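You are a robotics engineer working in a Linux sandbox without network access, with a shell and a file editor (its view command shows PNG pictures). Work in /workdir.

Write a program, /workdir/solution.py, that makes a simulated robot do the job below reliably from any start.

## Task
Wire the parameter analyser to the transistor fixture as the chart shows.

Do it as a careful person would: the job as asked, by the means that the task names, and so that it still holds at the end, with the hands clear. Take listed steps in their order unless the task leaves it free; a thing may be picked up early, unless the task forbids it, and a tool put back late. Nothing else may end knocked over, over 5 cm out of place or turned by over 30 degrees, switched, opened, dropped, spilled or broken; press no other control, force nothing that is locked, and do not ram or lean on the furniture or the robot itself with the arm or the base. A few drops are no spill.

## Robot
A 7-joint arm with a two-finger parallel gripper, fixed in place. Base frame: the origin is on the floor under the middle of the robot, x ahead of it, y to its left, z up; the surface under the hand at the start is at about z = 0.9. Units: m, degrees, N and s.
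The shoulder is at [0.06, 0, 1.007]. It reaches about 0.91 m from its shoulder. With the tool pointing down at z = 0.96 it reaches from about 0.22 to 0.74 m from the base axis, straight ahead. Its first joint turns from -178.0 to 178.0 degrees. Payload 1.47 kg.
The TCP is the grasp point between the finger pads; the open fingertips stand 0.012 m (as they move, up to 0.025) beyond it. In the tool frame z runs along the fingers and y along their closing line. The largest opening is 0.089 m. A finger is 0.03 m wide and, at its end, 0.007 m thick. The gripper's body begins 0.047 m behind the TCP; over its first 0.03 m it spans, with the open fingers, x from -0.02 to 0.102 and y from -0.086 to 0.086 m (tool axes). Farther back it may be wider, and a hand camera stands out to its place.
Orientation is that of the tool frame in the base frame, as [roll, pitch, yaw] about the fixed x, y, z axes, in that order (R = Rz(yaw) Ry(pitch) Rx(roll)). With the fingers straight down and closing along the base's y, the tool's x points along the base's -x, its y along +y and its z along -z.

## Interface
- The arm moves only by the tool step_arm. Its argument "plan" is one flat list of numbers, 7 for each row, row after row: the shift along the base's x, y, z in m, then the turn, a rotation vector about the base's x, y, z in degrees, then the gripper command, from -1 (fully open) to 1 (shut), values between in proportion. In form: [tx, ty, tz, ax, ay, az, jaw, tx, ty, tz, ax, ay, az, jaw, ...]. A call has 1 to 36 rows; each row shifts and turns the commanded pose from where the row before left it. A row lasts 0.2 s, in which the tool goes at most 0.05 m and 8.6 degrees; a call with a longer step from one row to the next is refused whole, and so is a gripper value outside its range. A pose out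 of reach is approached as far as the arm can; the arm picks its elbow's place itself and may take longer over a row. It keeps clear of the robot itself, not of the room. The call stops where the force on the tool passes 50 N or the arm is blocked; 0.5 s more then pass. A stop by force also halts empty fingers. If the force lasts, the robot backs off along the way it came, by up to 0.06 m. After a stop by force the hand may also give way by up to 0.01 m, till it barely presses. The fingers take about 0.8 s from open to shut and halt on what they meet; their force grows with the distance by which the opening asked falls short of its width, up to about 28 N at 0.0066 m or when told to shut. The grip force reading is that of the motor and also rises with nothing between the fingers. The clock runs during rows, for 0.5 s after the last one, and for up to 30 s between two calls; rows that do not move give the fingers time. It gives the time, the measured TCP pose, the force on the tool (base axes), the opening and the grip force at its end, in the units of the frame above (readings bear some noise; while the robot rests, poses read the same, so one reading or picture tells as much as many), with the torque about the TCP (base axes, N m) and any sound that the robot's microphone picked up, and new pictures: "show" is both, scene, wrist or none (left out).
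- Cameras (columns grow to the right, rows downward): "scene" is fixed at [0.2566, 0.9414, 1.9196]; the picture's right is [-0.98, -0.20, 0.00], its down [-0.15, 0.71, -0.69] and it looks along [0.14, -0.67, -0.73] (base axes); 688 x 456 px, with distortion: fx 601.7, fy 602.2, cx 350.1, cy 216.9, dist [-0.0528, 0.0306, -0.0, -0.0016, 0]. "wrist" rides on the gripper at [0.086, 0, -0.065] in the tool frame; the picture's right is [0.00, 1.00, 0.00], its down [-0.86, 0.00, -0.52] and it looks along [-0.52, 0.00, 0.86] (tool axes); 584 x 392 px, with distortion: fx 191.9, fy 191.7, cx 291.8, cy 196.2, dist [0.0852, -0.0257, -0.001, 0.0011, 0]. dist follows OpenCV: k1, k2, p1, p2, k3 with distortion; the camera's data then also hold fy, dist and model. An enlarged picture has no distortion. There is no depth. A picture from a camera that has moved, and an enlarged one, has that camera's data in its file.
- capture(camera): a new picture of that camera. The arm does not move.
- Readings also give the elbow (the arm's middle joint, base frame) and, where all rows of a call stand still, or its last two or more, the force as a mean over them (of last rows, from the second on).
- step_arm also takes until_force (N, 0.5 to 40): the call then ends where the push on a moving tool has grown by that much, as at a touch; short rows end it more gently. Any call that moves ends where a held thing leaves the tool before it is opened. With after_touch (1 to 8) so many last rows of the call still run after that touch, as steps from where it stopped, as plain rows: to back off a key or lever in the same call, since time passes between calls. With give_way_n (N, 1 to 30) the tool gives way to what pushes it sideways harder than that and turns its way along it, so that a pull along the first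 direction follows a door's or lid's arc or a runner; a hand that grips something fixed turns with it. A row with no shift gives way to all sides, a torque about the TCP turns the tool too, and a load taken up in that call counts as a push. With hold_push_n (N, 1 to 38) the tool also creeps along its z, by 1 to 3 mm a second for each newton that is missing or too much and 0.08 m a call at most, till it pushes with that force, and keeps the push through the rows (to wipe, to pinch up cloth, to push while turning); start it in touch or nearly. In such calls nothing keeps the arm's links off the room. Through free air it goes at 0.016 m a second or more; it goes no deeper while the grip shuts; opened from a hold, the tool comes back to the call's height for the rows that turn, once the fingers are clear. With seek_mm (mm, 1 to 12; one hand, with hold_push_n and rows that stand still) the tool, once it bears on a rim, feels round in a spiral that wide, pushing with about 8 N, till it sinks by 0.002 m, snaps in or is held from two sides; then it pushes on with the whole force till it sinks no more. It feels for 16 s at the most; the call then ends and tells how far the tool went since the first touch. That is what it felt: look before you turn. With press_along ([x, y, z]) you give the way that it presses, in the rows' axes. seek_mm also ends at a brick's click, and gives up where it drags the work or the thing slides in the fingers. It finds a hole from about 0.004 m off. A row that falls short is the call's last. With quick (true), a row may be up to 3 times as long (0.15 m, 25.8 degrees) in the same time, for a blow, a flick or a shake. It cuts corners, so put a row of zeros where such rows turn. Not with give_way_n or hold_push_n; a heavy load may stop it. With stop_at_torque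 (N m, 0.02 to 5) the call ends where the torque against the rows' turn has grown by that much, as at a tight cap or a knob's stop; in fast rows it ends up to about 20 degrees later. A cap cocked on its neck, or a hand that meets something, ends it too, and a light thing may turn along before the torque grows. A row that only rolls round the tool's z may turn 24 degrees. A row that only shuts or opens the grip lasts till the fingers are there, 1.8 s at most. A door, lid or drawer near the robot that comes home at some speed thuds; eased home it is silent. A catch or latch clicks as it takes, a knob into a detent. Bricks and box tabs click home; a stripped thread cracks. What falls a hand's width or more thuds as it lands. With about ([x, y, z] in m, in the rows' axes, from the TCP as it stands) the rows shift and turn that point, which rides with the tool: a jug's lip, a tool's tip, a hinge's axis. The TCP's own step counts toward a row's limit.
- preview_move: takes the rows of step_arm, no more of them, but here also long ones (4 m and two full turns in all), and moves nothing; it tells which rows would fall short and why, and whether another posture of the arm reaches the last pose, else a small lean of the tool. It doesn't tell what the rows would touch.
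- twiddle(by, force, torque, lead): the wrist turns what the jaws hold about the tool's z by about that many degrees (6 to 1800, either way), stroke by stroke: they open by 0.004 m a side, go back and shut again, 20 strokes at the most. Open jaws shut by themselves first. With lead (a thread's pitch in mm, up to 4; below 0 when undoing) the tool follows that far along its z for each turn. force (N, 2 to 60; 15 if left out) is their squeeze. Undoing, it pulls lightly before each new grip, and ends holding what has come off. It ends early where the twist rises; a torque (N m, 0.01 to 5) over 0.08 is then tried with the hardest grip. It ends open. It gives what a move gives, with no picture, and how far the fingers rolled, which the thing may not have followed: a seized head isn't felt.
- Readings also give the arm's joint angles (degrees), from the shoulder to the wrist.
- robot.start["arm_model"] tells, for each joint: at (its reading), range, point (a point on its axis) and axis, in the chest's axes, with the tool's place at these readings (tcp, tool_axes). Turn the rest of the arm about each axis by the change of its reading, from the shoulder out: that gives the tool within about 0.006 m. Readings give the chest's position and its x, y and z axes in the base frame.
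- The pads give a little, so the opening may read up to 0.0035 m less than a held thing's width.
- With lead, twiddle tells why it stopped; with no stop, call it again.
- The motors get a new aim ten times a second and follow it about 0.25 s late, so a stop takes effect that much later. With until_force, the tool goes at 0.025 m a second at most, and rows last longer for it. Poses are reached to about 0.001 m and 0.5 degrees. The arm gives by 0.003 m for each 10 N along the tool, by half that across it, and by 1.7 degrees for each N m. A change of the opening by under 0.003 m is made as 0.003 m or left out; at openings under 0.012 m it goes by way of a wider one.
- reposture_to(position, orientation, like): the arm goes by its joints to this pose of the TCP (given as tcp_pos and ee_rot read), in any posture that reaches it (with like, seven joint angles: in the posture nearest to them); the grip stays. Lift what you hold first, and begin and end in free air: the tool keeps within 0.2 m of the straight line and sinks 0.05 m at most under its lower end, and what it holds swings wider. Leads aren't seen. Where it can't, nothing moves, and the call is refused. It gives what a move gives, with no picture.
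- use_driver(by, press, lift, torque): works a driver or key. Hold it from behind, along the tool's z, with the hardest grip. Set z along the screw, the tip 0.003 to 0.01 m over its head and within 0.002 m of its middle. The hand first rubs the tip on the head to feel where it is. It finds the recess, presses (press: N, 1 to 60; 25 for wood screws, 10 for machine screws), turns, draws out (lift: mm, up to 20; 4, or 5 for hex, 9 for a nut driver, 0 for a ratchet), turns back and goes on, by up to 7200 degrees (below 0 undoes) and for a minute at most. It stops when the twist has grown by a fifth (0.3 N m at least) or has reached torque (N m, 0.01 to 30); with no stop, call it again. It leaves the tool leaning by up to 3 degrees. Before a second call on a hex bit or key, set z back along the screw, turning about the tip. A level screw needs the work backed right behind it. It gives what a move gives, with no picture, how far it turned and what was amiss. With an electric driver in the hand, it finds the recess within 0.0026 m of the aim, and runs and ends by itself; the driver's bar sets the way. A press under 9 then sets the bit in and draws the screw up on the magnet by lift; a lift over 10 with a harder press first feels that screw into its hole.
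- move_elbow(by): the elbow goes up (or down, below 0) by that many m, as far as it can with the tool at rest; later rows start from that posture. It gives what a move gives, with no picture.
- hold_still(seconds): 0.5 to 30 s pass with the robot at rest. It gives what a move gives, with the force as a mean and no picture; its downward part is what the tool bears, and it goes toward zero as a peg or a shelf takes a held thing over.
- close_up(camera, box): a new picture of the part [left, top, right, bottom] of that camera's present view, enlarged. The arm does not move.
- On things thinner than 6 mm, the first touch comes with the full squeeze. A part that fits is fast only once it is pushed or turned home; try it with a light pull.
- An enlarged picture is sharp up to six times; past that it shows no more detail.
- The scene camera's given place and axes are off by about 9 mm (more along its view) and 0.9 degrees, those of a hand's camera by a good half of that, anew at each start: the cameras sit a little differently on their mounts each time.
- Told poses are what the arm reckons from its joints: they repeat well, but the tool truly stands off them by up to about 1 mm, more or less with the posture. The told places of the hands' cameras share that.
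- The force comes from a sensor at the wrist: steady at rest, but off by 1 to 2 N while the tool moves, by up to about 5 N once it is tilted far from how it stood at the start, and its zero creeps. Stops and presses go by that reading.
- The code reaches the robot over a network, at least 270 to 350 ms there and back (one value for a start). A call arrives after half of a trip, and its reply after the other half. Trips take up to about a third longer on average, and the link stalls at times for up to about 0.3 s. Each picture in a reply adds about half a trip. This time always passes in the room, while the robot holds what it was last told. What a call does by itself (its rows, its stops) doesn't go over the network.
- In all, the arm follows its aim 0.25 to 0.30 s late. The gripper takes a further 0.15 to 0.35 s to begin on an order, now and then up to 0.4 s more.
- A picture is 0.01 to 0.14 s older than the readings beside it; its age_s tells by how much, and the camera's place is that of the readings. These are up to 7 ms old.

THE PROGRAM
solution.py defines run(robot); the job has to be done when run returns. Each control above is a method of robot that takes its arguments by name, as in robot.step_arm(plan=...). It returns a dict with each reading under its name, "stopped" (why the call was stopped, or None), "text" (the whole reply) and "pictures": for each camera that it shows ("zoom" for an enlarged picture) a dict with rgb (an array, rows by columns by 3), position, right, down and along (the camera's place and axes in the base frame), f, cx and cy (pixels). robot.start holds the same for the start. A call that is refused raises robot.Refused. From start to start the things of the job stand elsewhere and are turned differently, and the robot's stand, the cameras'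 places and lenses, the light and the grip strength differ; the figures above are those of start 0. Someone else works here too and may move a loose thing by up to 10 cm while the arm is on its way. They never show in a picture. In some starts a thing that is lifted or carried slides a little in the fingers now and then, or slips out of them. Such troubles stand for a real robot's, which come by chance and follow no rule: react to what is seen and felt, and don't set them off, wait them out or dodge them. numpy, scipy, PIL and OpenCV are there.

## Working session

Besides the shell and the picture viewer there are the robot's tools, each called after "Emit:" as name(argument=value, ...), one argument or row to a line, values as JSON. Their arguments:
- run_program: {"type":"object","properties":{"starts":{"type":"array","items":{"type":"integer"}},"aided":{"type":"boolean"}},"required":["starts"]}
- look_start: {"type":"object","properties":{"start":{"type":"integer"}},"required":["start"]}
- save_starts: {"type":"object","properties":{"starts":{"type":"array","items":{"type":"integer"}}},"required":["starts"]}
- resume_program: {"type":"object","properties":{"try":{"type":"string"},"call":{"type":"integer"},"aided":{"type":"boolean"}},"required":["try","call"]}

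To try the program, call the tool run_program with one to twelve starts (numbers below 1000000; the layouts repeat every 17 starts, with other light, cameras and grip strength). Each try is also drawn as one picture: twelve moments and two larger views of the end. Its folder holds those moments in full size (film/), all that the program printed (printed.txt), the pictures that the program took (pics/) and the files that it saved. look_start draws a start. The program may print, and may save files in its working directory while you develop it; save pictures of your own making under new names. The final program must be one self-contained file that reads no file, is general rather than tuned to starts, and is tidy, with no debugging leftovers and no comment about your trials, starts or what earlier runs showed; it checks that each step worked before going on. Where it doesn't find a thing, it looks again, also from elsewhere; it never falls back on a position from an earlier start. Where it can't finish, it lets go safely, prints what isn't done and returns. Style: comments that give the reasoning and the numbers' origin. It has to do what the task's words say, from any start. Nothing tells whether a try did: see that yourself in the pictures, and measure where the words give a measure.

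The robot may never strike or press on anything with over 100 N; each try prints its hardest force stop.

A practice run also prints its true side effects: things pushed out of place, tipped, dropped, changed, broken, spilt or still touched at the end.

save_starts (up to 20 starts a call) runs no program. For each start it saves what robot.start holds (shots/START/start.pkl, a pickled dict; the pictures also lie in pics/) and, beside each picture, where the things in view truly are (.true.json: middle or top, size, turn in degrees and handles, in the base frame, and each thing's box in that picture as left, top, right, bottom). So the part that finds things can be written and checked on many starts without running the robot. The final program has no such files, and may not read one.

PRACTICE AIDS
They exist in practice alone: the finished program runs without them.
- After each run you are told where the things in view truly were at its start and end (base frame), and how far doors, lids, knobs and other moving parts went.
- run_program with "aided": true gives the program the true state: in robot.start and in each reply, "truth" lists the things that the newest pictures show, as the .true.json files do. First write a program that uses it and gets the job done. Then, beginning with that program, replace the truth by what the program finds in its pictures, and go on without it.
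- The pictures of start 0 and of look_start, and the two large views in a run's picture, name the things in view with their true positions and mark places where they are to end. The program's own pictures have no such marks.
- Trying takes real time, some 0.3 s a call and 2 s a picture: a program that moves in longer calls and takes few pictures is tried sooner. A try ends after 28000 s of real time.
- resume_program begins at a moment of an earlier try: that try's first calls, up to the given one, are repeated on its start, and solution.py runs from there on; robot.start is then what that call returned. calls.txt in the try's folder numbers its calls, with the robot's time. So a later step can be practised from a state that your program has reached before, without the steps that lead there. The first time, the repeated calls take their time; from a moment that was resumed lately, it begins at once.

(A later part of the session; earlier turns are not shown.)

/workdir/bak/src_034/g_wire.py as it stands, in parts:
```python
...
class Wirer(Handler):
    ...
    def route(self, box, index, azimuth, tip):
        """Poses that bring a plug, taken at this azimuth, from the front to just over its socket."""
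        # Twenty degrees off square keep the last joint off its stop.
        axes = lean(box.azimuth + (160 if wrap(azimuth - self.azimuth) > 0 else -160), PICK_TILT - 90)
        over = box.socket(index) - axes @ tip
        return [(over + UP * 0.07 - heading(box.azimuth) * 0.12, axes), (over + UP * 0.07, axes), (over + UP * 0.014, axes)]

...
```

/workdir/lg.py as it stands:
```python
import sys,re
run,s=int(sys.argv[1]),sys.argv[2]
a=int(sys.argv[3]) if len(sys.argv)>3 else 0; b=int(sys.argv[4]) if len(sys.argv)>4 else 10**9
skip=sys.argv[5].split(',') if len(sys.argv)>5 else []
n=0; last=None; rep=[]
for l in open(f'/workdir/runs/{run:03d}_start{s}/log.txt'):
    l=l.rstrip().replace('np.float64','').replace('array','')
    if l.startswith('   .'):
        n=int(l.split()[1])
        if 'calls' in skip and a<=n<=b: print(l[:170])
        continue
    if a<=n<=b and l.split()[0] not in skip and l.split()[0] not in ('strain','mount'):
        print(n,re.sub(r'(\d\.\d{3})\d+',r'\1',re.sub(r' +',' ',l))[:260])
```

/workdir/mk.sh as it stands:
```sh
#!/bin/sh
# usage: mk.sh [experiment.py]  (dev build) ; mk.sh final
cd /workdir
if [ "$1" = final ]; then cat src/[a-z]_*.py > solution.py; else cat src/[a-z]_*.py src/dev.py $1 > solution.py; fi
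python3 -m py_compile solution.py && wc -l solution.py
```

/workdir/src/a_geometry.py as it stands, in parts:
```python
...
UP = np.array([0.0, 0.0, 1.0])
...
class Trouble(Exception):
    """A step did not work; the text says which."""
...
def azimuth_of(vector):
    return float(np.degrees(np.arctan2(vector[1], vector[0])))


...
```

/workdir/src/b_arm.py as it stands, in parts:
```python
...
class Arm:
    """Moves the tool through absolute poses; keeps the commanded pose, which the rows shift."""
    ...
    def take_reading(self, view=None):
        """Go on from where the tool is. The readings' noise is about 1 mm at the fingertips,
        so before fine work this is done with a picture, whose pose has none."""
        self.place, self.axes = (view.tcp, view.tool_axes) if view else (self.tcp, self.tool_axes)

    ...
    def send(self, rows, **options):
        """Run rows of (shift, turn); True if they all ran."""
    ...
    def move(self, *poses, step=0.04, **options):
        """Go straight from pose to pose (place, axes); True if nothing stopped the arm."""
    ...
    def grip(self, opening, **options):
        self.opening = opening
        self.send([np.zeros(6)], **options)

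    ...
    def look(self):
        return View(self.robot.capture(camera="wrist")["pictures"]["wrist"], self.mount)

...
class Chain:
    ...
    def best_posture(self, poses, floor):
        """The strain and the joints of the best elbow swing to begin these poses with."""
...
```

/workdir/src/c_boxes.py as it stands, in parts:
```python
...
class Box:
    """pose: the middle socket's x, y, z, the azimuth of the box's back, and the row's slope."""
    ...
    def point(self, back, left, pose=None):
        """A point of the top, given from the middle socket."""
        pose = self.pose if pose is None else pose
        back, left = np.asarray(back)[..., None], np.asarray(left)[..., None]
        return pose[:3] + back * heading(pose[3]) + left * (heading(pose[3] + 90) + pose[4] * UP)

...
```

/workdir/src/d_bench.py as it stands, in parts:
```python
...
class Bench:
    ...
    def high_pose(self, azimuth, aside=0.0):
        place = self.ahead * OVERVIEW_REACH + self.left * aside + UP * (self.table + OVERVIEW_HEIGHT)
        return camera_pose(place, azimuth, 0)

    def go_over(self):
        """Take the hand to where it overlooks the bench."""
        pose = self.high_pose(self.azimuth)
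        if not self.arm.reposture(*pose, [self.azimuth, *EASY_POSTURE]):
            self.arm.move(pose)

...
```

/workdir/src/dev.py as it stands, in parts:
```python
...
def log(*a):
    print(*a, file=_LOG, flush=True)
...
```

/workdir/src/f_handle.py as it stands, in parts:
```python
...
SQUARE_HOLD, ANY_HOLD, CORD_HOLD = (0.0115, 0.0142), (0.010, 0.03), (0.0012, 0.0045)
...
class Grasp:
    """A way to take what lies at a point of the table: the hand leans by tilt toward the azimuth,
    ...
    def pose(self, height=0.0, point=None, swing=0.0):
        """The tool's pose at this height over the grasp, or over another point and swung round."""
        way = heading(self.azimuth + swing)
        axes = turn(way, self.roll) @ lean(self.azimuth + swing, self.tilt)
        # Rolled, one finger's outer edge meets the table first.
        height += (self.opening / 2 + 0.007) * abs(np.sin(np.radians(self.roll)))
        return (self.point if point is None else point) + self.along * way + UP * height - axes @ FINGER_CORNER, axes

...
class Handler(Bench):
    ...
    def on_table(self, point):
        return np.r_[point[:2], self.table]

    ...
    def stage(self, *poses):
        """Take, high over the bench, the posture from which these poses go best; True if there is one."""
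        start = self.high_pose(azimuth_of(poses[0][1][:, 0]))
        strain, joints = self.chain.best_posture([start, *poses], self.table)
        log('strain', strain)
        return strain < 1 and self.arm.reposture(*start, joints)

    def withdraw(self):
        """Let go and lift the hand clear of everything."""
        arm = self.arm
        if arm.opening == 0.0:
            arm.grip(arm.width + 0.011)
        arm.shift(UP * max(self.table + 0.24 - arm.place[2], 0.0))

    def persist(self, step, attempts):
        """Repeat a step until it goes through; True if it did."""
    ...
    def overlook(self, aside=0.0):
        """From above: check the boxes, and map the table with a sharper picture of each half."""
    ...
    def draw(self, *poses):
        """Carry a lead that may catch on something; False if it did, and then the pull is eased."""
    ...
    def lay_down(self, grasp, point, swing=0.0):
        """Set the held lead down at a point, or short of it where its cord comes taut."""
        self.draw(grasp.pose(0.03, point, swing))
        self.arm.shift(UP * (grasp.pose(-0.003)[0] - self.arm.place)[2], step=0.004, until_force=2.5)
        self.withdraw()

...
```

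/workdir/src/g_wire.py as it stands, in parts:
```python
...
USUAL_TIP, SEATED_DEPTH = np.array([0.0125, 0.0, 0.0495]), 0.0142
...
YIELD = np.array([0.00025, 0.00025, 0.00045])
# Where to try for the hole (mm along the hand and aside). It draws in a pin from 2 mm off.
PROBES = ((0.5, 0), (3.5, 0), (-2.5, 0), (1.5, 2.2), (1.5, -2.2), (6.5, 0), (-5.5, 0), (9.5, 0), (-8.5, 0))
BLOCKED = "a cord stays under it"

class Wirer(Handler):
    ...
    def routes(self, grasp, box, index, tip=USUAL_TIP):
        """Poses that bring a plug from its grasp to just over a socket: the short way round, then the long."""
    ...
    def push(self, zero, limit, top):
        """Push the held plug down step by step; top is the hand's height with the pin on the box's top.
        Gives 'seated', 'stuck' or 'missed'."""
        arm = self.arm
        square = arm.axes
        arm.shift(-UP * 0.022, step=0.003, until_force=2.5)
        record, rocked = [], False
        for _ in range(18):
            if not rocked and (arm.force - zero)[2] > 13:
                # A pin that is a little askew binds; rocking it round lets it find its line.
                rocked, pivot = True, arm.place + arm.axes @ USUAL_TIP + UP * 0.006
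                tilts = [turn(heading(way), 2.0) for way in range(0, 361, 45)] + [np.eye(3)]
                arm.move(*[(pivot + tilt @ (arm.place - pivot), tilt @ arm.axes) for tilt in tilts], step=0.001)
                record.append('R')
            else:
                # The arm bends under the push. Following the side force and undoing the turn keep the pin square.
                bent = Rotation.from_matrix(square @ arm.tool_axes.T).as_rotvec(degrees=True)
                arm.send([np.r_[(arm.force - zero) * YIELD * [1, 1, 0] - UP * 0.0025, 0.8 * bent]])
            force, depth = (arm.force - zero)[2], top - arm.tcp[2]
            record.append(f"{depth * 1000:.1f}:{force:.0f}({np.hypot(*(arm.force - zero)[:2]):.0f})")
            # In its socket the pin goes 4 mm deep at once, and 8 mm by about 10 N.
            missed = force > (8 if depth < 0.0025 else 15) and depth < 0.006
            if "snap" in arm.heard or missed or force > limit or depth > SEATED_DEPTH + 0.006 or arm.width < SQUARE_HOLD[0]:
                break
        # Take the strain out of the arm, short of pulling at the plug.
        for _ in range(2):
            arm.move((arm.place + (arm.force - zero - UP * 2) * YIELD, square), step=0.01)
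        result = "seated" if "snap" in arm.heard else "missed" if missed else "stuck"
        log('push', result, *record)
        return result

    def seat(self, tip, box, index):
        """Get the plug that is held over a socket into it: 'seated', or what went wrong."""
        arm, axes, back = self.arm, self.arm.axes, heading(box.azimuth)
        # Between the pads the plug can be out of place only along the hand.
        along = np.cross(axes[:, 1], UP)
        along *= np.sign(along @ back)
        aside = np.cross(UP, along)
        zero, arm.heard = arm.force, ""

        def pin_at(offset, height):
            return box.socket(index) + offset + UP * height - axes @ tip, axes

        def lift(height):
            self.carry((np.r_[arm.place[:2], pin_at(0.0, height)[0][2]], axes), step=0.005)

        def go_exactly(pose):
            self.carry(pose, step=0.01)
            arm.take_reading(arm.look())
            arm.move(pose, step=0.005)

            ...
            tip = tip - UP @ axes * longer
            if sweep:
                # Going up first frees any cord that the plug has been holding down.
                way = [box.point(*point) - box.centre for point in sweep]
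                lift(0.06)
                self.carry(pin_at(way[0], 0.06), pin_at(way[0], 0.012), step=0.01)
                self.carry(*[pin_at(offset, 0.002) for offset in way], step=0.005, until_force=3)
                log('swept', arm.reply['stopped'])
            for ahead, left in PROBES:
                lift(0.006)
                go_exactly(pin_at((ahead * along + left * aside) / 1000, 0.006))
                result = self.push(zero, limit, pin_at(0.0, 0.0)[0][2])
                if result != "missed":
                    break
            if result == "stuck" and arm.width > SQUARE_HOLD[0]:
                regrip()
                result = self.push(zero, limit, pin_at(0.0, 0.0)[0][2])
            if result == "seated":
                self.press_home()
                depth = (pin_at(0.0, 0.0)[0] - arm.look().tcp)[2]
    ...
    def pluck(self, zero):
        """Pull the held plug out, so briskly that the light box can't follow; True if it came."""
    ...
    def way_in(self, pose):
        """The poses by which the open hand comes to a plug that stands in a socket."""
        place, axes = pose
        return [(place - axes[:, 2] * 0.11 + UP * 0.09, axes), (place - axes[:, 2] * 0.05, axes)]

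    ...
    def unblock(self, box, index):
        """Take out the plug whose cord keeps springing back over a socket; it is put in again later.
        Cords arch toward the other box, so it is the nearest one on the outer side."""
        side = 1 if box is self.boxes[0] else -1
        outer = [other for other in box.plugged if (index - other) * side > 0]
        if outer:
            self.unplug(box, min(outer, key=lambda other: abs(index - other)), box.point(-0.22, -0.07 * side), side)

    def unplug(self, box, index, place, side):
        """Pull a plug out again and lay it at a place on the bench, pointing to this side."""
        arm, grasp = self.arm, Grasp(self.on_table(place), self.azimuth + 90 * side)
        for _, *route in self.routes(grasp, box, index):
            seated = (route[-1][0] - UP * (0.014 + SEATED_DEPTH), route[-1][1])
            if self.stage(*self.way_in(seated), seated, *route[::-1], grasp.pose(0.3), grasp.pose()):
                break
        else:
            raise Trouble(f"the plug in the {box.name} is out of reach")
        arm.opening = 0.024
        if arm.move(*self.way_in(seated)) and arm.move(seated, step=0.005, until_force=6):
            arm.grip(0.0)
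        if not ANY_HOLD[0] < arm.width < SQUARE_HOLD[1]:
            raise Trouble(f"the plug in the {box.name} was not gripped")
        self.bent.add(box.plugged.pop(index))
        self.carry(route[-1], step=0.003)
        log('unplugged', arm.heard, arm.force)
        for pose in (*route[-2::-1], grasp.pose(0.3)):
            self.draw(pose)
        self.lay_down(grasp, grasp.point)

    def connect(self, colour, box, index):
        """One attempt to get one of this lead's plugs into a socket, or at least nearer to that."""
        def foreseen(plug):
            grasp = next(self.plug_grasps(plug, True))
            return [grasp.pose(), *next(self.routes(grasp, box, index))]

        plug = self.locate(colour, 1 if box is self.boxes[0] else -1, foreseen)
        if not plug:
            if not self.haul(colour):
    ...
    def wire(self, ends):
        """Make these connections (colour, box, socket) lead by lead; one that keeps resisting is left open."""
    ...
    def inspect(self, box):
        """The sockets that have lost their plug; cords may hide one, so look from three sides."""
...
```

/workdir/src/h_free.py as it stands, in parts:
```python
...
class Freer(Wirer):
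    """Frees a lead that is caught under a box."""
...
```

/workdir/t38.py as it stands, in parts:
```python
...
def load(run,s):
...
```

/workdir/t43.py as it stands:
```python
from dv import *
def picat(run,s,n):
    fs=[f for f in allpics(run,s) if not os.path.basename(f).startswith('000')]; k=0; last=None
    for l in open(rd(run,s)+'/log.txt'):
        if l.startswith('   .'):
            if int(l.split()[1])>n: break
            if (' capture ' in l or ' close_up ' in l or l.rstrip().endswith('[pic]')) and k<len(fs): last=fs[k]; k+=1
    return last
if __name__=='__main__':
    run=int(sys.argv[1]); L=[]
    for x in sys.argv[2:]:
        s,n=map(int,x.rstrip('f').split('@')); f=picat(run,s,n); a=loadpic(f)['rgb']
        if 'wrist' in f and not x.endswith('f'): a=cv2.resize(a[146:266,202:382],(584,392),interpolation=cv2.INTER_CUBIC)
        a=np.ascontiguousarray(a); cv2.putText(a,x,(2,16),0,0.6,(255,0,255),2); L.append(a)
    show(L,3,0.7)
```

```bash
cd /workdir && python3 - <<'EOF'
p='src/g_wire.py'; s=open(p).read()
s=s.replace('''# Where to try for the hole (mm along the hand and aside). It draws in a pin from 2 mm off.
PROBES = ((0.5, 0), (3.5, 0), (-2.5, 0), (1.5, 2.2), (1.5, -2.2), (6.5, 0), (-5.5, 0), (9.5, 0), (-8.5, 0))
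''','''# Where along the hand to set the pin down. Feeling round finds the hole from about 5 mm off.
PROBES = (0.0005, 0.0065, -0.0055)
''')
s=s.replace('''        record, rocked = [], False
        for _ in range(18):
            if not rocked and (arm.force - zero)[2] > 13:
''','''        record, force, depth, sought, rocked = [], 0.0, 0.0, False, False
        for _ in range(18):
            if not sought and force > 3.5 and depth < 0.0025:
                sought = True
                arm.send([np.zeros(6)] * 3, hold_push_n=5, seek_mm=6, press_along=[0, 0, -1])
                arm.take_reading(arm.look())
                record.append('S')
            elif not rocked and force > 13:
''')
s=s.replace('''            missed = force > (8 if depth < 0.0025 else 15) and depth < 0.006
''','''            missed = (sought and depth < 0.0025) or (force > 15 and depth < 0.006)
''')
s=s.replace('''        aside = np.cross(UP, along)
''','')
s=s.replace('''            for ahead, left in PROBES:
                lift(0.006)
                go_exactly(pin_at((ahead * along + left * aside) / 1000, 0.006))
''','''            for probe in PROBES:
                lift(0.006)
                go_exactly(pin_at(probe * along, 0.006))
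''')
open(p,'w').write(s)
EOF
sed -n 38,75p src/g_wire.py; ./mk.sh e_x.py
```

```text
            turning = [grasp.pose(0.12, self.on_table(front - 0.05 * self.ahead), swing + way * angle)
                       for angle in (0, 90) if way * swing > 0]
            yield [grasp.pose(0.04), *turning, (front, axes), (over + UP * 0.07, axes), (over + UP * 0.014, axes)]

    def push(self, zero, limit, top):
        """Push the held plug down step by step; top is the hand's height with the pin on the box's top.
        Gives 'seated', 'stuck' or 'missed'."""
        arm = self.arm
        square = arm.axes
        arm.shift(-UP * 0.022, step=0.003, until_force=2.5)
        record, force, depth, sought, rocked = [], 0.0, 0.0, False, False
        for _ in range(18):
            if not sought and force > 3.5 and depth < 0.0025:
                sought = True
                arm.send([np.zeros(6)] * 3, hold_push_n=5, seek_mm=6, press_along=[0, 0, -1])
                arm.take_reading(arm.look())
                record.append('S')
            elif not rocked and force > 13:
                # A pin that is a little askew binds; rocking it round lets it find its line.
                rocked, pivot = True, arm.place + arm.axes @ USUAL_TIP + UP * 0.006
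                tilts = [turn(heading(way), 2.0) for way in range(0, 361, 45)] + [np.eye(3)]
                arm.move(*[(pivot + tilt @ (arm.place - pivot), tilt @ arm.axes) for tilt in tilts], step=0.001)
                record.append('R')
            else:
                # The arm bends under the push. Following the side force and undoing the turn keep the pin square.
                bent = Rotation.from_matrix(square @ arm.tool_axes.T).as_rotvec(degrees=True)
                arm.send([np.r_[(arm.force - zero) * YIELD * [1, 1, 0] - UP * 0.0025, 0.8 * bent]])
            force, depth = (arm.force - zero)[2], top - arm.tcp[2]
            record.append(f"{depth * 1000:.1f}:{force:.0f}({np.hypot(*(arm.force - zero)[:2]):.0f})")
            # In its socket the pin goes 4 mm deep at once, and 8 mm by about 10 N.
            missed = (sought and depth < 0.0025) or (force > 15 and depth < 0.006)
            if "snap" in arm.heard or missed or force > limit or depth > SEATED_DEPTH + 0.006 or arm.width < SQUARE_HOLD[0]:
                break
        # Take the strain out of the arm, short of pulling at the plug.
        for _ in range(2):
            arm.move((arm.place + (arm.force - zero - UP * 2) * YIELD, square), step=0.01)
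        result = "seated" if "snap" in arm.heard else "missed" if missed else "stuck"
        log('push', result, *record)
2029 solution.py
```

Emit:
resume_program(
  try="044_start107",
  call=399,
)

```text
start 107: the program ran to its end; ended at 893 s after 79 calls; force stops 0; side effects: none; picture: runs/050_start107/film.png
truly, at the start (base frame, m): red lead middle [0.329, 0.01, 0.903]; red plug middle [0.327, 0.339, 0.906], turned 3.0 degrees; red plug middle [0.323, -0.317, 0.906], turned 179.0 degrees; orange lead middle [0.384, 0.127, 0.903]; orange plug middle [0.318, 0.452, 0.906], turned 11.0 degrees; orange plug middle [0.445, -0.198, 0.906], turned -168.0 degrees; blue lead middle [0.335, 0.111, 0.903]; blue plug middle [0.386, 0.438, 0.906], turned -8.0 degrees; blue plug middle [0.292, -0.218, 0.906], turned 172.0 degrees; green lead middle [0.423, -0.053, 0.902]; green plug middle [0.424, 0.279, 0.906], turned -1.0 degrees; green plug middle [0.422, -0.385, 0.906], turned 180.0 degrees; yellow lead middle [0.522, -0.043, 0.904]; yellow plug middle [0.525, 0.287, 0.906], turned -11.0 degrees; yellow plug middle [0.535, -0.375, 0.906], turned -179.0 degrees; black lead middle [0.384, 0.103, 0.903]
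truly, at the end (base frame, m): red lead middle [0.57, 0.09, 0.964]; red plug middle [0.625, 0.294, 0.983], turned 67.0 degrees; red plug middle [0.623, -0.127, 0.968], turned 117.0 degrees; orange lead middle [0.384, 0.127, 0.903]; orange plug middle [0.318, 0.452, 0.906], turned 11.0 degrees; orange plug middle [0.445, -0.198, 0.906], turned -168.0 degrees; blue lead middle [0.565, 0.024, 0.962]; blue plug middle [0.625, 0.218, 0.984], turned 68.0 degrees; blue plug middle [0.625, -0.165, 0.968], turned 113.0 degrees; green lead middle [0.423, -0.053, 0.902]; green plug middle [0.424, 0.279, 0.906], turned -1.0 degrees; green plug middle [0.422, -0.385, 0.906], turned 180.0 degrees; yellow lead middle [0.583, -0.067, 0.961]; yellow plug middle [0.625, 0.142, 0.983], turned 66.0 degrees; yellow plug middle [0.63, -0.241, 0.968], turned 119.0 degrees; black lead middle [0.384, 0.103, 0.903]
seated
```

```bash
cd /workdir && python3 lg.py 50 107 0 400 none | cut -c1-200; ls runs/050_start107/pics | grep zoom.png; cp $(ls runs/050_start107/pics/*zoom.png | head -1) v/a.png
```

```text
0 RESUMED /workdir/runs/044_start107 step 771.8 [0.604, -0.173, 1.017] F
0 boxes [[0.624, 0.180, 0.971, -0.047, -0.001], [0.625, -0.164, 0.956, 3.314, 0.000]] table 0.900 az 1.414
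0 [{4: 'yellow', 6: 'white', 0: 'red', 2: 'blue'}, {5: 'yellow', 4: 'white', 2: 'red'}]
5 touch -0.6
22 push stuck 3.7:3(2) 5.0:5(1) 7.5:5(1) 8.5:8(3) 9.0:10(2) 9.8:13(3) 10.5:15(2) R 11.9:13(1) 11.8:18(2) 12.2:21(4)
36 push stuck 10.4:4(2) 10.6:9(5) 10.6:12(3) 10.6:17(5) R 11.2:15(1) 11.0:19(3)
42 plucked [-0.1 0.5 -0.3]
46 touch 1.2
49 swept None
66 push seated 1.6:4(2) S 8.6:0(0) 8.5:4(2) 9.1:8(4) 9.6:11(3) 10.5:13(2) R 12.5:10(1) 12.8:12(1) 14.4:14(2)
67 pressed -0.1 [ 2.1 -1.2 -0.1]
68 depth 14.1
68 RESULT seated
527_zoom.png
531_zoom.png
532_zoom.png
```

View /workdir/v/a.png

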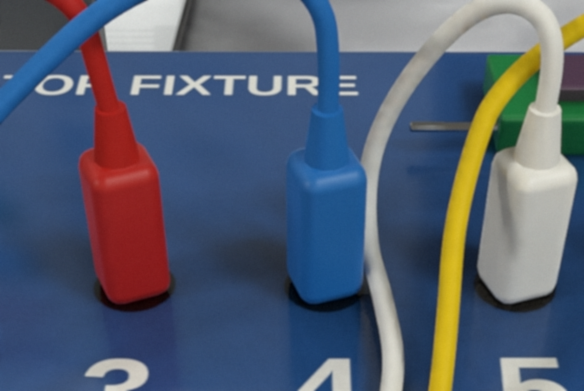

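```bash
cd /workdir && cat e_x.py > e_y.py && cat >> e_y.py <<'EOF'
        box.plugged[i]=colour
        w.persist(lambda: w.unblock(box,i),1)
        log('NOW',[x.plugged for x in w.boxes])
        w.wire([e for e in ends if e[0]=='white'])
        w.overlook()
        for x in w.boxes: log(w.inspect(x))
        w.withdraw(); w.go_over()
EOF
./mk.sh e_y.py
```

```text
2036 solution.py
```

Emit:
resume_program(
  try="044_start107",
  call=399,
)

```text
start 107: the program ran to its end; ended at 923 s after 100 calls; force stops 0; side effects: none; picture: runs/051_start107/film.png
truly, at the start (base frame, m): red lead middle [0.329, 0.01, 0.903]; red plug middle [0.327, 0.339, 0.906], turned 3.0 degrees; red plug middle [0.323, -0.317, 0.906], turned 179.0 degrees; orange lead middle [0.384, 0.127, 0.903]; orange plug middle [0.318, 0.452, 0.906], turned 11.0 degrees; orange plug middle [0.445, -0.198, 0.906], turned -168.0 degrees; blue lead middle [0.335, 0.111, 0.903]; blue plug middle [0.386, 0.438, 0.906], turned -8.0 degrees; blue plug middle [0.292, -0.218, 0.906], turned 172.0 degrees; green lead middle [0.423, -0.053, 0.902]; green plug middle [0.424, 0.279, 0.906], turned -1.0 degrees; green plug middle [0.422, -0.385, 0.906], turned 180.0 degrees; yellow lead middle [0.522, -0.043, 0.904]; yellow plug middle [0.525, 0.287, 0.906], turned -11.0 degrees; yellow plug middle [0.535, -0.375, 0.906], turned -179.0 degrees; black lead middle [0.384, 0.103, 0.903]
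truly, at the end (base frame, m): red lead middle [0.57, 0.09, 0.964]; red plug middle [0.625, 0.294, 0.983], turned 67.0 degrees; red plug middle [0.623, -0.127, 0.968], turned 117.0 degrees; orange lead middle [0.384, 0.127, 0.903]; orange plug middle [0.318, 0.452, 0.906], turned 11.0 degrees; orange plug middle [0.445, -0.198, 0.906], turned -168.0 degrees; blue lead middle [0.565, 0.023, 0.962]; blue plug middle [0.625, 0.218, 0.984], turned 68.0 degrees; blue plug middle [0.625, -0.166, 0.968], turned 113.0 degrees; green lead middle [0.423, -0.053, 0.902]; green plug middle [0.424, 0.279, 0.906], turned -1.0 degrees; green plug middle [0.422, -0.385, 0.906], turned 180.0 degrees; yellow lead middle [0.584, -0.067, 0.961]; yellow plug middle [0.625, 0.142, 0.983], turned 66.0 degrees; yellow plug middle [0.63, -0.241, 0.968], turned 119.0 degrees; black lead middle [0.384, 0.103, 0.903]
seated
```

```bash
cd /workdir && python3 lg.py 51 107 60 400 calls | cut -c1-170 | tail -50; grep strain runs/051_start107/log.txt
```

```text
   . 64 step 872.1 [0.6042, -0.1746, 0.9895] F [3.8, -0.5, 3.4] w 0.0129 q [75, -21, -95, 123, 17, 26, 117]
   . 65 step 873.2 [0.6044, -0.1747, 0.9896] F [1.7, -1.6, 2.7] w 0.0129 q [75, -21, -95, 123, 17, 27, 117]
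65 push seated 1.4:4(2) S 8.5:1(1) 8.4:5(2) 8.7:8(3) 9.4:10(0) 10.2:13(2) R 12.6:9(1) 13.2:12(2)
   . 66 step 875.2 [0.6044, -0.1744, 0.9889] F [2.6, -1.1, -0.5] w 0.0129 q [76, -21, -95, 123, 17, 27, 117] stopped in row 5: the force on the tool changed by as much a
66 pressed 0.7 [ 2.6 -1.1 -0.5]
   . 67 capture wrist
67 depth 14.0
67 RESULT seated
   . 68 step 877.2 [0.6033, -0.1733, 0.9888] F [0.1, 0.8, 0.6] w 0.0241 q [75, -21, -95, 123, 17, 27, 117]
   . 69 step 879.4 [0.5382, -0.2012, 1.1633] F [0.4, 0.3, 0.0] w 0.0241 q [38, -24, -60, 109, 9, 55, 128]
   . 70 repo 883.0 [0.3797, 0.0088, 1.2607] F [0.6, 1.0, 0.5] w 0.0241 q [1, -45, 0, 116, 0, 77, 0]
   . 71 step 885.9 [0.4886, -0.173, 0.9967] F [0.9, 2.3, 0.5] w 0.0241 q [48, -57, -86, 165, -14, -30, -52]
   . 72 close_up wrist
   . 73 repo 889.6 [0.3802, 0.009, 1.2603] F [0.7, 0.7, -0.1] w 0.0241 q [1, -45, 0, 116, 0, 77, 0]
   . 74 step 891.3 [0.3799, 0.0091, 1.2607] F [0.8, 1.0, 0.2] w 0.0119 q [1, -45, 0, 116, 0, 77, 0]
   . 75 capture wrist
   . 76 close_up wrist
   . 77 close_up wrist
77 TROUBLE the plug in the fixture is out of reach
   . 78 step 894.3 [0.3799, 0.0091, 1.2607] F [0.6, 1.0, 0.1] w 0.0119 q [1, -45, 0, 116, 0, 77, 0]
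78 NOW [{4: 'yellow', 6: 'white', 0: 'red', 2: 'blue'}, {5: 'yellow', 4: 'white', 2: 'red', 3: 'blue'}]
   . 79 repo 895.4 [0.3799, 0.0091, 1.2607] F [0.8, 0.9, 0.2] w 0.0119 q [1, -45, 0, 116, 0, 77, 0]
   . 80 step 896.6 [0.3809, 0.0096, 1.2605] F [0.7, 1.0, 0.4] w 0.0119 q [1, -45, 0, 116, 0, 77, 0]
   . 81 capture wrist
   . 82 close_up wrist
   . 83 close_up wrist
   . 84 repo 899.5 [0.3808, 0.0095, 1.2606] F [0.5, 1.0, 0.3] w 0.0119 q [1, -45, 0, 116, 0, 77, 0]
   . 85 step 901.9 [0.4163, 0.1806, 1.1038] F [1.3, 2.1, 0.5] w 0.0119 q [0, -56, 32, 159, -5, 19, 38]
   . 86 close_up wrist
86 stands analyser [0.51, 0.94, 0.55, 0.95, 0.34, 0.96, 0.17]
   . 87 step 904.2 [0.4162, 0.2806, 1.1038] F [1.0, 1.7, 0.3] w 0.0119 q [0, -43, 43, 145, -25, 25, 64]
   . 88 close_up wrist
88 stands analyser [0.49, 0.95, 0.34, 0.95, 0.4, 0.96, 0.32]
   . 89 step 906.9 [0.4157, 0.0809, 1.1035] F [0.5, 1.9, 0.2] w 0.0119 q [10, -61, 4, 166, -27, 19, 35]
   . 90 close_up wrist
90 stands analyser [0.56, 0.96, 0.58, 0.93, 0.36, 0.95, 0.23]
90 set()
   . 91 repo 909.7 [0.3802, 0.0088, 1.2606] F [0.5, 0.7, 0.2] w 0.0119 q [1, -45, 0, 117, 0, 77, 0]
   . 92 step 912.0 [0.4178, -0.1766, 1.089] F [0.7, 1.3, 0.4] w 0.0119 q [6, -59, -41, 160, -5, 18, -34]
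   . 93 close_up wrist
93 stands fixture [0.97, 0.48, 0.14, 0.23, 0.11, 0.05, 0.96]
   . 94 step 914.1 [0.4115, -0.0767, 1.0887] F [1.1, 1.8, 0.1] w 0.0119 q [1, -65, -21, 170, -3, 16, -19]
   . 95 close_up wrist
95 stands fixture [0.97, 0.96, 0.22, 0.15, 0.0, 0.08, 0.96]
   . 96 step 917.5 [0.4231, -0.275, 1.0896] F [0.9, 1.4, 0.4] w 0.0119 q [15, -54, -57, 146, -5, 22, -46]
   . 97 close_up wrist
97 stands fixture [0.98, 0.94, 0.24, 0.22, 0.0, 0.02, 0.96]
97 set()
   . 98 step 920.2 [0.4226, -0.2764, 1.1411] F [0.6, 1.7, 0.3] w 0.0119 q [14, -53, -52, 140, -4, 29, -42]
   . 99 repo 922.4 [0.3798, 0.0096, 1.2599] F [0.5, 0.9, 0.1] w 0.0119 q [1, -45, 0, 117, 0, 77, 0]
strain inf
strain inf
```

```bash
cd /workdir && grep -n "unplugged" runs/*/log.txt | head; cat src/d_bench.py | sed -n 1,45p; cat > t52.py <<'EOF'
from dv import *
st=pickle.load(open('/workdir/shots/0/start.pkl','rb'))
class R: start=st
w=Freer(Arm(R())); w.table=0.9009; w.azimuth=1.41
for bx in ([[0.6245,0.1808,0.9716,-0.05,0],[0.6251,-0.1648,0.9564,3.3,0]],[[0.685,0.175,0.9716,4.8,0],[0.677,-0.145,0.9564,-1,0]]):
  w.boxes=[Box('analyser',.07,bx[0]),Box('fixture',.055,bx[1])]
  for box,side in zip(w.boxes,(1,-1)):
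    for index in (0,2,4,6):
        out=[]
        grasp=Grasp(w.on_table(box.point(-0.22,-0.07*side)),w.azimuth+90*side)
        for _,*route in w.routes(grasp,box,index):
            seated=(route[-1][0]-UP*(0.014+SEATED_DEPTH),route[-1][1])
            poses=[*w.way_in(seated),seated,*route[::-1],grasp.pose(0.3),grasp.pose()]
            start=w.high_pose(azimuth_of(poses[0][1][:,0]))
            out.append([round(w.chain.best_posture([start,*poses[:k]],w.table)[0],2) for k in (1,3,6,len(poses)-1,len(poses))])
        print(box.name,index,out)
EOF
python3 t52.py
```

```text
# ---------------------------------------------------------------- the bench

NOMINAL_TABLE = 0.9
# The hand camera sees the whole bench from here: distance from the base axis, height over the table.
OVERVIEW_REACH, OVERVIEW_HEIGHT = 0.42, 0.46
# The elbow-up posture with a straight wrist, apart from the first joint.
EASY_POSTURE = [-30, 0, 100, 0, 80, 0]
# A plug in its socket, with the first bend of its cord.
STANDING_HEIGHT = 0.05


class Bench:
    """What is known of the work place."""

    def __init__(self, arm):
        self.arm = arm
        self.chain = Chain(arm.robot.start)
        self.table = NOMINAL_TABLE
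        self.azimuth = 0.0
        self.boxes = []

    @property
    def ahead(self):
        return heading(self.azimuth)

    @property
    def left(self):
        return heading(self.azimuth + 90)

    def high_pose(self, azimuth, aside=0.0):
        place = self.ahead * OVERVIEW_REACH + self.left * aside + UP * (self.table + OVERVIEW_HEIGHT)
        return camera_pose(place, azimuth, 0)

    def go_over(self):
        """Take the hand to where it overlooks the bench."""
        pose = self.high_pose(self.azimuth)
        if not self.arm.reposture(*pose, [self.azimuth, *EASY_POSTURE]):
            self.arm.move(pose)

    def face(self, point, azimuth, tilt, distance):
        """Aim the hand camera at a point."""
        self.arm.move(camera_pose(point - distance * lean(azimuth, tilt)[:, 2], azimuth, tilt))

    def hidden(self, view, points):
        """Which of these points the view can't see for the fingers or the boxes."""
analyser 0 [[inf, inf, inf, inf, inf], [inf, inf, inf, inf, inf]]
analyser 2 [[inf, inf, inf, inf, inf], [inf, inf, inf, inf, inf]]
analyser 4 [[inf, inf, inf, inf, inf], [inf, inf, inf, inf, inf]]
analyser 6 [[inf, inf, inf, inf, inf], [inf, inf, inf, inf, inf]]
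fixture 0 [[inf, inf, inf, inf, inf], [inf, inf, inf, inf, inf]]
fixture 2 [[inf, inf, inf, inf, inf], [inf, inf, inf, inf, inf]]
fixture 4 [[inf, inf, inf, inf, inf], [inf, inf, inf, inf, inf]]
fixture 6 [[inf, inf, inf, inf, inf], [inf, inf, inf, inf, inf]]
analyser 0 [[inf, inf, inf, inf, inf], [inf, inf, inf, inf, inf]]
analyser 2 [[inf, inf, inf, inf, inf], [inf, inf, inf, inf, inf]]
analyser 4 [[inf, inf, inf, inf, inf], [inf, inf, inf, inf, inf]]
analyser 6 [[inf, inf, inf, inf, inf], [inf, inf, inf, inf, inf]]
fixture 0 [[inf, inf, inf, inf, inf], [inf, inf, inf, inf, inf]]
fixture 2 [[inf, inf, inf, inf, inf], [inf, inf, inf, inf, inf]]
fixture 4 [[inf, inf, inf, inf, inf], [inf, inf, inf, inf, inf]]
fixture 6 [[inf, inf, inf, inf, inf], [inf, inf, inf, inf, inf]]
```

```bash
cd /workdir && python3 - <<'EOF'
p='src/g_wire.py'; s=open(p).read()
old=s[s.index("        arm, grasp = self.arm, Grasp(self.on_table(place)"):s.index("    def connect(")]
new='''        arm, grasp = self.arm, Grasp(self.on_table(place), self.azimuth + 90 * side)
        for _, *route in self.routes(grasp, box, index):
            seated = (route[-1][0] - UP * (0.014 + SEATED_DEPTH), route[-1][1])
            approach = [grasp.pose(0.2), *route[:-2], *self.way_in(seated)]
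            if self.stage(*approach, seated):
                break
        else:
            raise Trouble(f"the plug in the {box.name} is out of reach")
        arm.opening = 0.024
        if arm.move(*approach):
            arm.take_reading(arm.look())
            zero = arm.force
            if arm.move(seated, step=0.005, until_force=6):
                arm.grip(0.0)
        if not (ANY_HOLD[0] < arm.width < SQUARE_HOLD[1] and self.pluck(zero)):
            raise Trouble(f"the plug in the {box.name} did not come out")
        self.bent.add(box.plugged.pop(index))
        log('unplugged')
        for pose in (*route[-2::-1], grasp.pose(0.3)):
            self.draw(pose)
        self.lay_down(grasp, grasp.point)

'''
s=s.replace(old,new); open(p,'w').write(s)
EOF
cat > t52.py <<'EOF'
from dv import *
st=pickle.load(open('/workdir/shots/0/start.pkl','rb'))
class R: start=st
w=Freer(Arm(R())); w.table=0.9009; w.azimuth=1.41
for bx in ([[0.6245,0.1808,0.9716,-0.05,0],[0.6251,-0.1648,0.9564,3.3,0]],[[0.685,0.175,0.9716,4.8,0],[0.677,-0.145,0.9564,-1,0]]):
  w.boxes=[Box('analyser',.07,bx[0]),Box('fixture',.055,bx[1])]
  for box,side in zip(w.boxes,(1,-1)):
    for index in (0,3,6):
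      out=[]
      for place,sd in ((box.point(-0.22,-0.07*side),side),(w.boxes[0].point(-0.27,0.19),1),(w.boxes[1].point(-0.27,-0.19),-1)):
        grasp=Grasp(w.on_table(place),w.azimuth+90*sd); o=[]
        for _,*route in w.routes(grasp,box,index):
            seated=(route[-1][0]-UP*(0.014+SEATED_DEPTH),route[-1][1])
            poses=[grasp.pose(0.2),*route[:-2],*w.way_in(seated),seated]
            start=w.high_pose(azimuth_of(poses[0][1][:,0]))
            o.append((round(float(w.chain.best_posture([start,*poses],w.table)[0]),2),round(float(w.chain.best_posture([start,*poses,*route[::-1],grasp.pose(0.3),grasp.pose()],w.table)[0]),2)))
        out.append(o)
      print(box.name,index,out)
EOF
python3 t52.py; cat e_x.py | tail -14 > /dev/null; ./mk.sh e_y.py
```

```text
analyser 0 [[(0.11, 0.05), (2.27, 2.34)], [(0.01, 0.13), (2.19, 2.3)], [(1.88, 2.63), (0.83, 0.98)]]
analyser 3 [[(0.21, 0.05), (2.13, 2.19)], [(0.05, 0.05), (2.14, 2.14)], [(1.08, 1.08), (0.96, 1.35)]]
analyser 6 [[(0.05, 0.05), (2.21, 2.27)], [(0.05, 0.05), (2.25, 2.31)], [(0.81, 0.81), (1.35, 1.38)]]
fixture 0 [[(0.05, 0.09), (1.66, 1.66)], [(0.05, 0.05), (2.76, 2.87)], [(0.14, 0.16), (1.52, 1.52)]]
fixture 3 [[(0.05, 0.05), (1.52, 1.52)], [(0.18, 0.18), (3.07, 3.33)], [(0.05, 0.05), (1.43, 1.43)]]
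fixture 6 [[(0.05, 0.05), (1.52, 1.52)], [(0.71, 0.83), (1.78, 1.78)], [(0.05, 0.05), (1.43, 1.59)]]
analyser 0 [[(0.0, 0.0), (2.76, 3.28)], [(0.0, 0.0), (3.1, 3.24)], [(1.94, 1.94), (0.75, 0.87)]]
analyser 3 [[(0.0, 0.0), (2.51, 3.22)], [(0.0, 0.0), (3.08, 3.18)], [(0.62, 0.62), (0.78, 1.15)]]
analyser 6 [[(0.0, 0.0), (2.26, 3.03)], [(0.06, 0.16), (3.09, 3.13)], [(0.34, 0.58), (1.01, 1.37)]]
fixture 0 [[(0.12, 0.35), (1.14, 1.14)], [(0.05, 0.05), (3.12, 3.17)], [(0.28, 0.57), (1.14, 1.4)]]
fixture 3 [[(0.25, 0.25), (1.13, 1.13)], [(0.63, 0.68), (2.67, 2.77)], [(0.05, 0.05), (1.11, 1.43)]]
fixture 6 [[(0.06, 0.06), (1.02, 1.39)], [(0.52, 0.7), (1.49, 1.49)], [(0.05, 0.05), (0.98, 1.39)]]
2039 solution.py
```

Emit:
resume_program(
  try="044_start107",
  call=399,
)

```text
start 107: the program ran to its end; ended at 1599 s after 427 calls; force stops 0; side effects: none; picture: runs/052_start107/film.png
truly, at the start (base frame, m): red lead middle [0.329, 0.01, 0.903]; red plug middle [0.327, 0.339, 0.906], turned 3.0 degrees; red plug middle [0.323, -0.317, 0.906], turned 179.0 degrees; orange lead middle [0.384, 0.127, 0.903]; orange plug middle [0.318, 0.452, 0.906], turned 11.0 degrees; orange plug middle [0.445, -0.198, 0.906], turned -168.0 degrees; blue lead middle [0.335, 0.111, 0.903]; blue plug middle [0.386, 0.438, 0.906], turned -8.0 degrees; blue plug middle [0.292, -0.218, 0.906], turned 172.0 degrees; green lead middle [0.423, -0.053, 0.902]; green plug middle [0.424, 0.279, 0.906], turned -1.0 degrees; green plug middle [0.422, -0.385, 0.906], turned 180.0 degrees; yellow lead middle [0.522, -0.043, 0.904]; yellow plug middle [0.525, 0.287, 0.906], turned -11.0 degrees; yellow plug middle [0.535, -0.375, 0.906], turned -179.0 degrees;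 black lead middle [0.384, 0.103, 0.903]
truly, at the end (base frame, m): red lead middle [0.566, 0.088, 0.962]; red plug middle [0.625, 0.294, 0.983], turned 60.0 degrees; red plug middle [0.623, -0.127, 0.968], turned 123.0 degrees; orange lead middle [0.384, 0.127, 0.903]; orange plug middle [0.318, 0.452, 0.906], turned 11.0 degrees; orange plug middle [0.445, -0.198, 0.906], turned -168.0 degrees; blue lead middle [0.561, 0.025, 0.962]; blue plug middle [0.625, 0.218, 0.984], turned 60.0 degrees; blue plug middle [0.626, -0.165, 0.968], turned 120.0 degrees; green lead middle [0.423, -0.053, 0.902]; green plug middle [0.424, 0.279, 0.906], turned -1.0 degrees; green plug middle [0.422, -0.385, 0.906], turned 180.0 degrees; yellow lead middle [0.591, -0.066, 0.963]; yellow plug middle [0.625, 0.142, 0.983], turned 61.0 degrees; yellow plug middle [0.63, -0.241, 0.968], turned 123.0 degrees; black lead middle [0.384, 0.103, 0.903]
seated
```

```bash
cd /workdir; python3 lg.py 52 107 0 900 rough,others,width | cut -c1-190
```

```text
0 RESUMED /workdir/runs/044_start107 step 771.8 [0.604, -0.173, 1.017] F
0 boxes [[0.624, 0.180, 0.971, -0.047, -0.001], [0.625, -0.164, 0.956, 3.314, 0.000]] table 0.900 az 1.414
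0 [{4: 'yellow', 6: 'white', 0: 'red', 2: 'blue'}, {5: 'yellow', 4: 'white', 2: 'red'}]
5 touch -0.6
22 push stuck 4.2:3(2) 5.8:4(3) 7.5:5(1) 8.3:8(1) 9.3:12(3) 9.8:13(2) R 11.1:12(2) 11.1:15(2) 11.4:18(2) 11.9:22(4)
36 push stuck 10.1:4(2) 10.2:9(5) 10.2:12(3) 10.2:16(4) R 10.6:17(3) 10.6:19(4)
42 plucked [-0.3 0. -0.4]
46 touch 0.3
49 swept None
64 push seated 1.1:4(2) S 7.7:0(1) 7.7:4(2) 8.6:8(2) 9.2:10(2) 9.8:12(2) 12.6:12(1)
65 pressed 1.3 [ 1.5 -0.9 0.1]
66 depth 14.0
66 RESULT seated
82 plucked snappop [ 0.1 0. -0.3]
82 unplugged
93 NOW [{4: 'yellow', 6: 'white', 0: 'red', 2: 'blue'}, {5: 'yellow', 2: 'red', 3: 'blue'}]
93 ===== white fixture 4
101 close [(([ 0.399, -0.102, 0.908]), (-74.6), 1.04)]
101 take [ 0.399 -0.102 0.900] az -75 tilt 50 roll 0 open 0.022 crowding 0.0
103 landed -0.0
106 flattened 1.8 [1.7 4.5 1.2]
107 tip [12.155 0. 51.282] way 0
119 touch -2.0
133 push missed 0.1:4(0) S 4.3:1(1) 4.4:4(1) 4.5:9(2) 4.5:11(2) 4.6:16(4)
143 push missed 0.3:4(1) S 0.3:6(3)
159 push missed 0.2:5(0) S 4.5:2(1) 4.4:4(1) 4.5:8(2) 4.6:11(4) 4.6:15(2) R 5.2:12(4) 5.2:17(3)
171 TROUBLE the plug did not go into the fixture: the hole was not found
172 ===== white fixture 4
180 close [(([ 0.399 , -0.091, 0.908]), (-34.6), 1.0)]
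180 relocate to [ 0.452 -0.077 0.900] swing -38.999 failures 1
180 take [ 0.399 -0.091 0.900] az -35 tilt 30 roll 0 open 0.022 crowding 0.0
182 landed 0.3
192 ===== white fixture 4
200 close [(([ 0.450, -0.073 , 0.908]), (-73.1), 1.01)]
200 take [ 0.450 -0.073 0.900] az -73 tilt 50 roll 0 open 0.022 crowding 0.0
202 landed -0.1
205 flattened 0.6 [1.4 4.2 1.5]
206 tip [11.247 0. 51.614] way 0
218 touch -2.9
234 push missed 0.3:3(1) 0.3:8(2) S 3.3:1(1) 3.7:4(1) 4.1:7(4) 4.2:11(3) 4.2:13(2) 4.2:17(4)
244 push missed 0.1:5(2) S 0.1:5(3)
260 push missed 0.0:3(1) 0.2:7(1) S 3.8:1(1) 4.1:3(0) 4.3:6(1) 4.3:10(2) 4.3:13(3) 4.4:16(1)
272 TROUBLE the plug did not go into the fixture: the hole was not found
273 ===== white fixture 4
281 close [(([ 0.449, -0.071, 0.908]), (-68.6), 1.01)]
281 relocate to [ 0.472 -0.021 0.900] swing -4.999 failures 1
281 take [ 0.449 -0.071 0.900] az -69 tilt 50 roll 0 open 0.022 crowding 0.0
283 landed 0.7
292 ===== white fixture 4
300 close [(([ 0.471, -0.020, 0.908]), (-74.1), 1.04)]
300 take [ 0.471 -0.020 0.900] az -74 tilt 50 roll 0 open 0.022 crowding 0.0
302 landed 0.1
305 flattened 0.9 [1.8 4. 1.6]
306 tip [11.007 0. 51.379] way 0
318 touch -1.5
335 push missed -0.1:3(1) 0.1:8(2) S 3.1:1(0) 3.6:4(0) 3.8:6(0) 4.0:11(1) 4.0:14(3) R 4.3:13(2) 4.3:17(2)
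353 push missed 0.1:3(0) 0.0:8(3) S 3.2:1(1) 3.8:3(2) 4.2:6(1) 4.4:11(2) 4.3:13(2) R 5.1:10(3) 5.3:15(1) 5.4:18(2)
373 push seated 0.0:4(1) S 4.9:1(1) 4.8:5(2) 4.9:8(3) 5.5:10(1) 5.5:13(2) R 8.8:7(5) 10.0:10(3) 10.0:14(3) 10.2:17(4) 12.5:17(3) 13.0:20(2)
374 pressed 0.1 [ 3. -0.6 -0.6]
375 depth 12.9
381 plucked snappop [-0.2 -0.1 -0.1]
385 touch 3.1
388 swept None
401 push seated 4.5:2(1) 7.1:3(1) 8.4:5(1) 9.2:7(2) 10.2:10(3) 12.7:9(1)
402 pressed 1.3 [ 2.8 -0.7 0.6]
403 depth 13.9
413 stands analyser [0.48, 0.95, 0.54, 0.95, 0.31, 0.95, 0.17]
415 stands analyser [0.48, 0.95, 0.26, 0.95, 0.41, 0.96, 0.28]
417 stands analyser [0.54, 0.86, 0.58, 0.92, 0.33, 0.95, 0.22]
417 set()
420 stands fixture [0.97, 0.43, 0.16, 0.13, 0.3, 0.08, 0.96]
422 stands fixture [0.82, 0.96, 0.2, 0.14, 0.35, 0.1, 0.96]
424 stands fixture [0.97, 0.95, 0.24, 0.33, 0.05, 0.03, 0.95]
424 set()
```

```bash
cd /workdir && python3 lg.py 52 107 119 160 calls | cut -c1-100; grep -o "went since the first touch: .*" runs/052_start107/log.txt; python3 t43.py 52 107@101 107@106 107@125 107@200 107@205 107@224
```

```text
   . 119 capture wrist
119 touch -2.0
   . 120 step 1002.8 [0.6238, -0.2107, 1.0069] F [0.1, 0.3, -0.2] w 0.0133 q [28, 19, -65, 108, 65, 
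   . 121 step 1004.3 [0.606, -0.2122, 1.0073] F [0.1, 0.4, 0.0] w 0.0133 q [31, 15, -68, 111, 62, 54
   . 122 capture wrist
   . 123 step 1006.0 [0.6056, -0.2133, 1.0069] F [0.1, 0.2, -0.1] w 0.0133 q [32, 15, -68, 112, 62, 
   . 124 step 1007.6 [0.6056, -0.2132, 1.0011] F [0.1, 0.5, 0.9] w 0.0133 q [31, 15, -67, 112, 63, 5
   . 125 step 1008.8 [0.6065, -0.2134, 1.0014] F [-0.3, 0.4, 4.0] w 0.0133 q [31, 15, -67, 112, 62, 
   . 126 step 1015.4 [0.6037, -0.2136, 0.9972] F [0.6, -0.5, 1.0] w 0.0133 q [31, 15, -67, 112, 62, 
   . 127 capture wrist
   . 128 step 1017.0 [0.6036, -0.2138, 0.9971] F [-0.8, 0.6, 3.7] w 0.0129 q [31, 15, -67, 113, 62, 
   . 129 step 1018.1 [0.6035, -0.2144, 0.997] F [-1.7, 1.7, 8.4] w 0.0129 q [30, 15, -66, 112, 63, 5
   . 130 step 1019.2 [0.6035, -0.2142, 0.997] F [-1.8, 1.7, 11.1] w 0.0129 q [30, 15, -66, 113, 63, 
   . 131 step 1020.3 [0.6035, -0.2145, 0.9969] F [-2.8, 2.8, 15.6] w 0.0133 q [29, 15, -66, 112, 63,
   . 132 step 1021.4 [0.6035, -0.2142, 0.997] F [1.3, -0.6, 5.5] w 0.0133 q [30, 15, -66, 113, 63, 5
   . 133 step 1022.5 [0.6035, -0.2141, 0.997] F [2.5, -1.6, 2.3] w 0.0129 q [30, 15, -66, 113, 63, 5
133 push missed 0.1:4(0) S 4.3:1(1) 4.4:4(1) 4.5:9(2) 4.5:11(2) 4.6:16(4)
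   . 134 step 1024.0 [0.6022, -0.2131, 1.0073] F [-0.1, 0.1, -0.1] w 0.0133 q [31, 13, -67, 112, 60,
   . 135 step 1025.1 [0.6112, -0.2111, 1.0076] F [-0.1, 0.1, -0.4] w 0.0133 q [30, 15, -66, 110, 62,
   . 136 capture wrist
   . 137 step 1026.9 [0.6126, -0.211, 1.0072] F [0.1, 0.4, -0.2] w 0.0133 q [30, 15, -66, 110, 62, 5
   . 138 step 1028.6 [0.6122, -0.2113, 1.0013] F [0.0, 0.4, 0.6] w 0.0133 q [29, 16, -65, 111, 63, 5
   . 139 step 1029.7 [0.6122, -0.2115, 1.0012] F [-0.9, 0.8, 3.4] w 0.0129 q [29, 16, -65, 111, 63, 
   . 140 step 1046.8 [0.6059, -0.2105, 1.0012] F [-1.4, -2.1, 5.4] w 0.0129 q [30, 13, -64, 113, 61,
   . 141 capture wrist
   . 142 step 1048.4 [0.6064, -0.2101, 1.0013] F [-1.6, -1.5, 5.6] w 0.0129 q [29, 14, -64, 112, 61,
   . 143 step 1049.6 [0.6061, -0.209, 1.0014] F [0.2, -1.2, 2.6] w 0.0129 q [29, 14, -64, 112, 60, 5
143 push missed 0.3:4(1) S 0.3:6(3)
   . 144 step 1050.7 [0.6058, -0.2074, 1.002] F [0.3, 0.3, -0.3] w 0.0129 q [29, 13, -64, 112, 60, 5
   . 145 step 1051.8 [0.6013, -0.2125, 1.0028] F [0.4, 0.3, -0.2] w 0.0129 q [29, 13, -64, 112, 59, 
   . 146 capture wrist
   . 147 step 1053.6 [0.6004, -0.2154, 1.0068] F [0.3, 0.2, -0.3] w 0.0129 q [29, 12, -64, 112, 59, 
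   . 148 step 1055.3 [0.6003, -0.2154, 1.0012] F [-0.3, 0.6, 0.5] w 0.0129 q [28, 13, -64, 113, 60, 
   . 149 step 1056.4 [0.6004, -0.2151, 1.0013] F [-0.4, 0.2, 4.5] w 0.0129 q [28, 13, -64, 113, 60, 
   . 150 step 1062.6 [0.6033, -0.2145, 0.997] F [0.8, 0.3, 1.3] w 0.0129 q [27, 14, -62, 112, 62, 53
   . 151 capture wrist
   . 152 step 1064.2 [0.6034, -0.2142, 0.9971] F [-0.4, 1.3, 3.8] w 0.0129 q [27, 14, -63, 112, 61, 
   . 153 step 1065.3 [0.6033, -0.2142, 0.997] F [-1.8, 1.7, 8.2] w 0.0129 q [27, 14, -63, 113, 61, 5
   . 154 step 1066.4 [0.6033, -0.2143, 0.9969] F [-2.9, 2.5, 11.2] w 0.0129 q [27, 14, -63, 113, 62,
   . 155 step 1067.5 [0.6033, -0.2143, 0.9969] F [-0.7, 2.3, 14.7] w 0.0129 q [27, 14, -63, 113, 61,
   . 156 step 1072.5 [0.605, -0.213, 0.9963] F [3.1, 2.5, 12.2] w 0.0129 q [27, 13, -62, 113, 62, 51
   . 157 step 1073.5 [0.6053, -0.2133, 0.9963] F [0.9, 2.7, 16.7] w 0.0129 q [27, 14, -62, 112, 62, 
   . 158 step 1074.7 [0.6052, -0.2132, 0.9963] F [5.5, -0.5, 5.8] w 0.0129 q [27, 13, -62, 113, 61, 
   . 159 step 1075.8 [0.6054, -0.2133, 0.9963] F [1.1, 0.1, 4.3] w 0.0129 q [27, 14, -62, 113, 61, 5
159 push missed 0.2:5(0) S 4.5:2(1) 4.4:4(1) 4.5:8(2) 4.6:11(4) 4.6:15(2) R 5.2:12(4) 5.2:17(3)
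   . 160 step 1078.5 [0.6044, -0.2129, 1.0742] F [0.3, 0.3, -0.2] w 0.0129 q [31, 6, -65, 106, 48, 5
went since the first touch: [-0.0008, -0.0004, -0.0066] 
went since the first touch: [-0.0026, -0.0003, -0.0039] 
went since the first touch: [-0.0064, 0.0008, -0.0001] 
went since the first touch: [0.003, 0.0009, -0.0043] 
went since the first touch: [-0.0018, -0.0006, -0.0031] 
went since the first touch: [-0.0059, 0.0026, -0.0001] 
went since the first touch: [0.0036, 0.0036, -0.0035] 
went since the first touch: [-0.0027, 0.0007, -0.0029] 
went since the first touch: [-0.0056, 0.0012, -0.0033] 
went since the first touch: [0.0064, 0.0033, -0.005] 
saved (552, 1233, 3)
```

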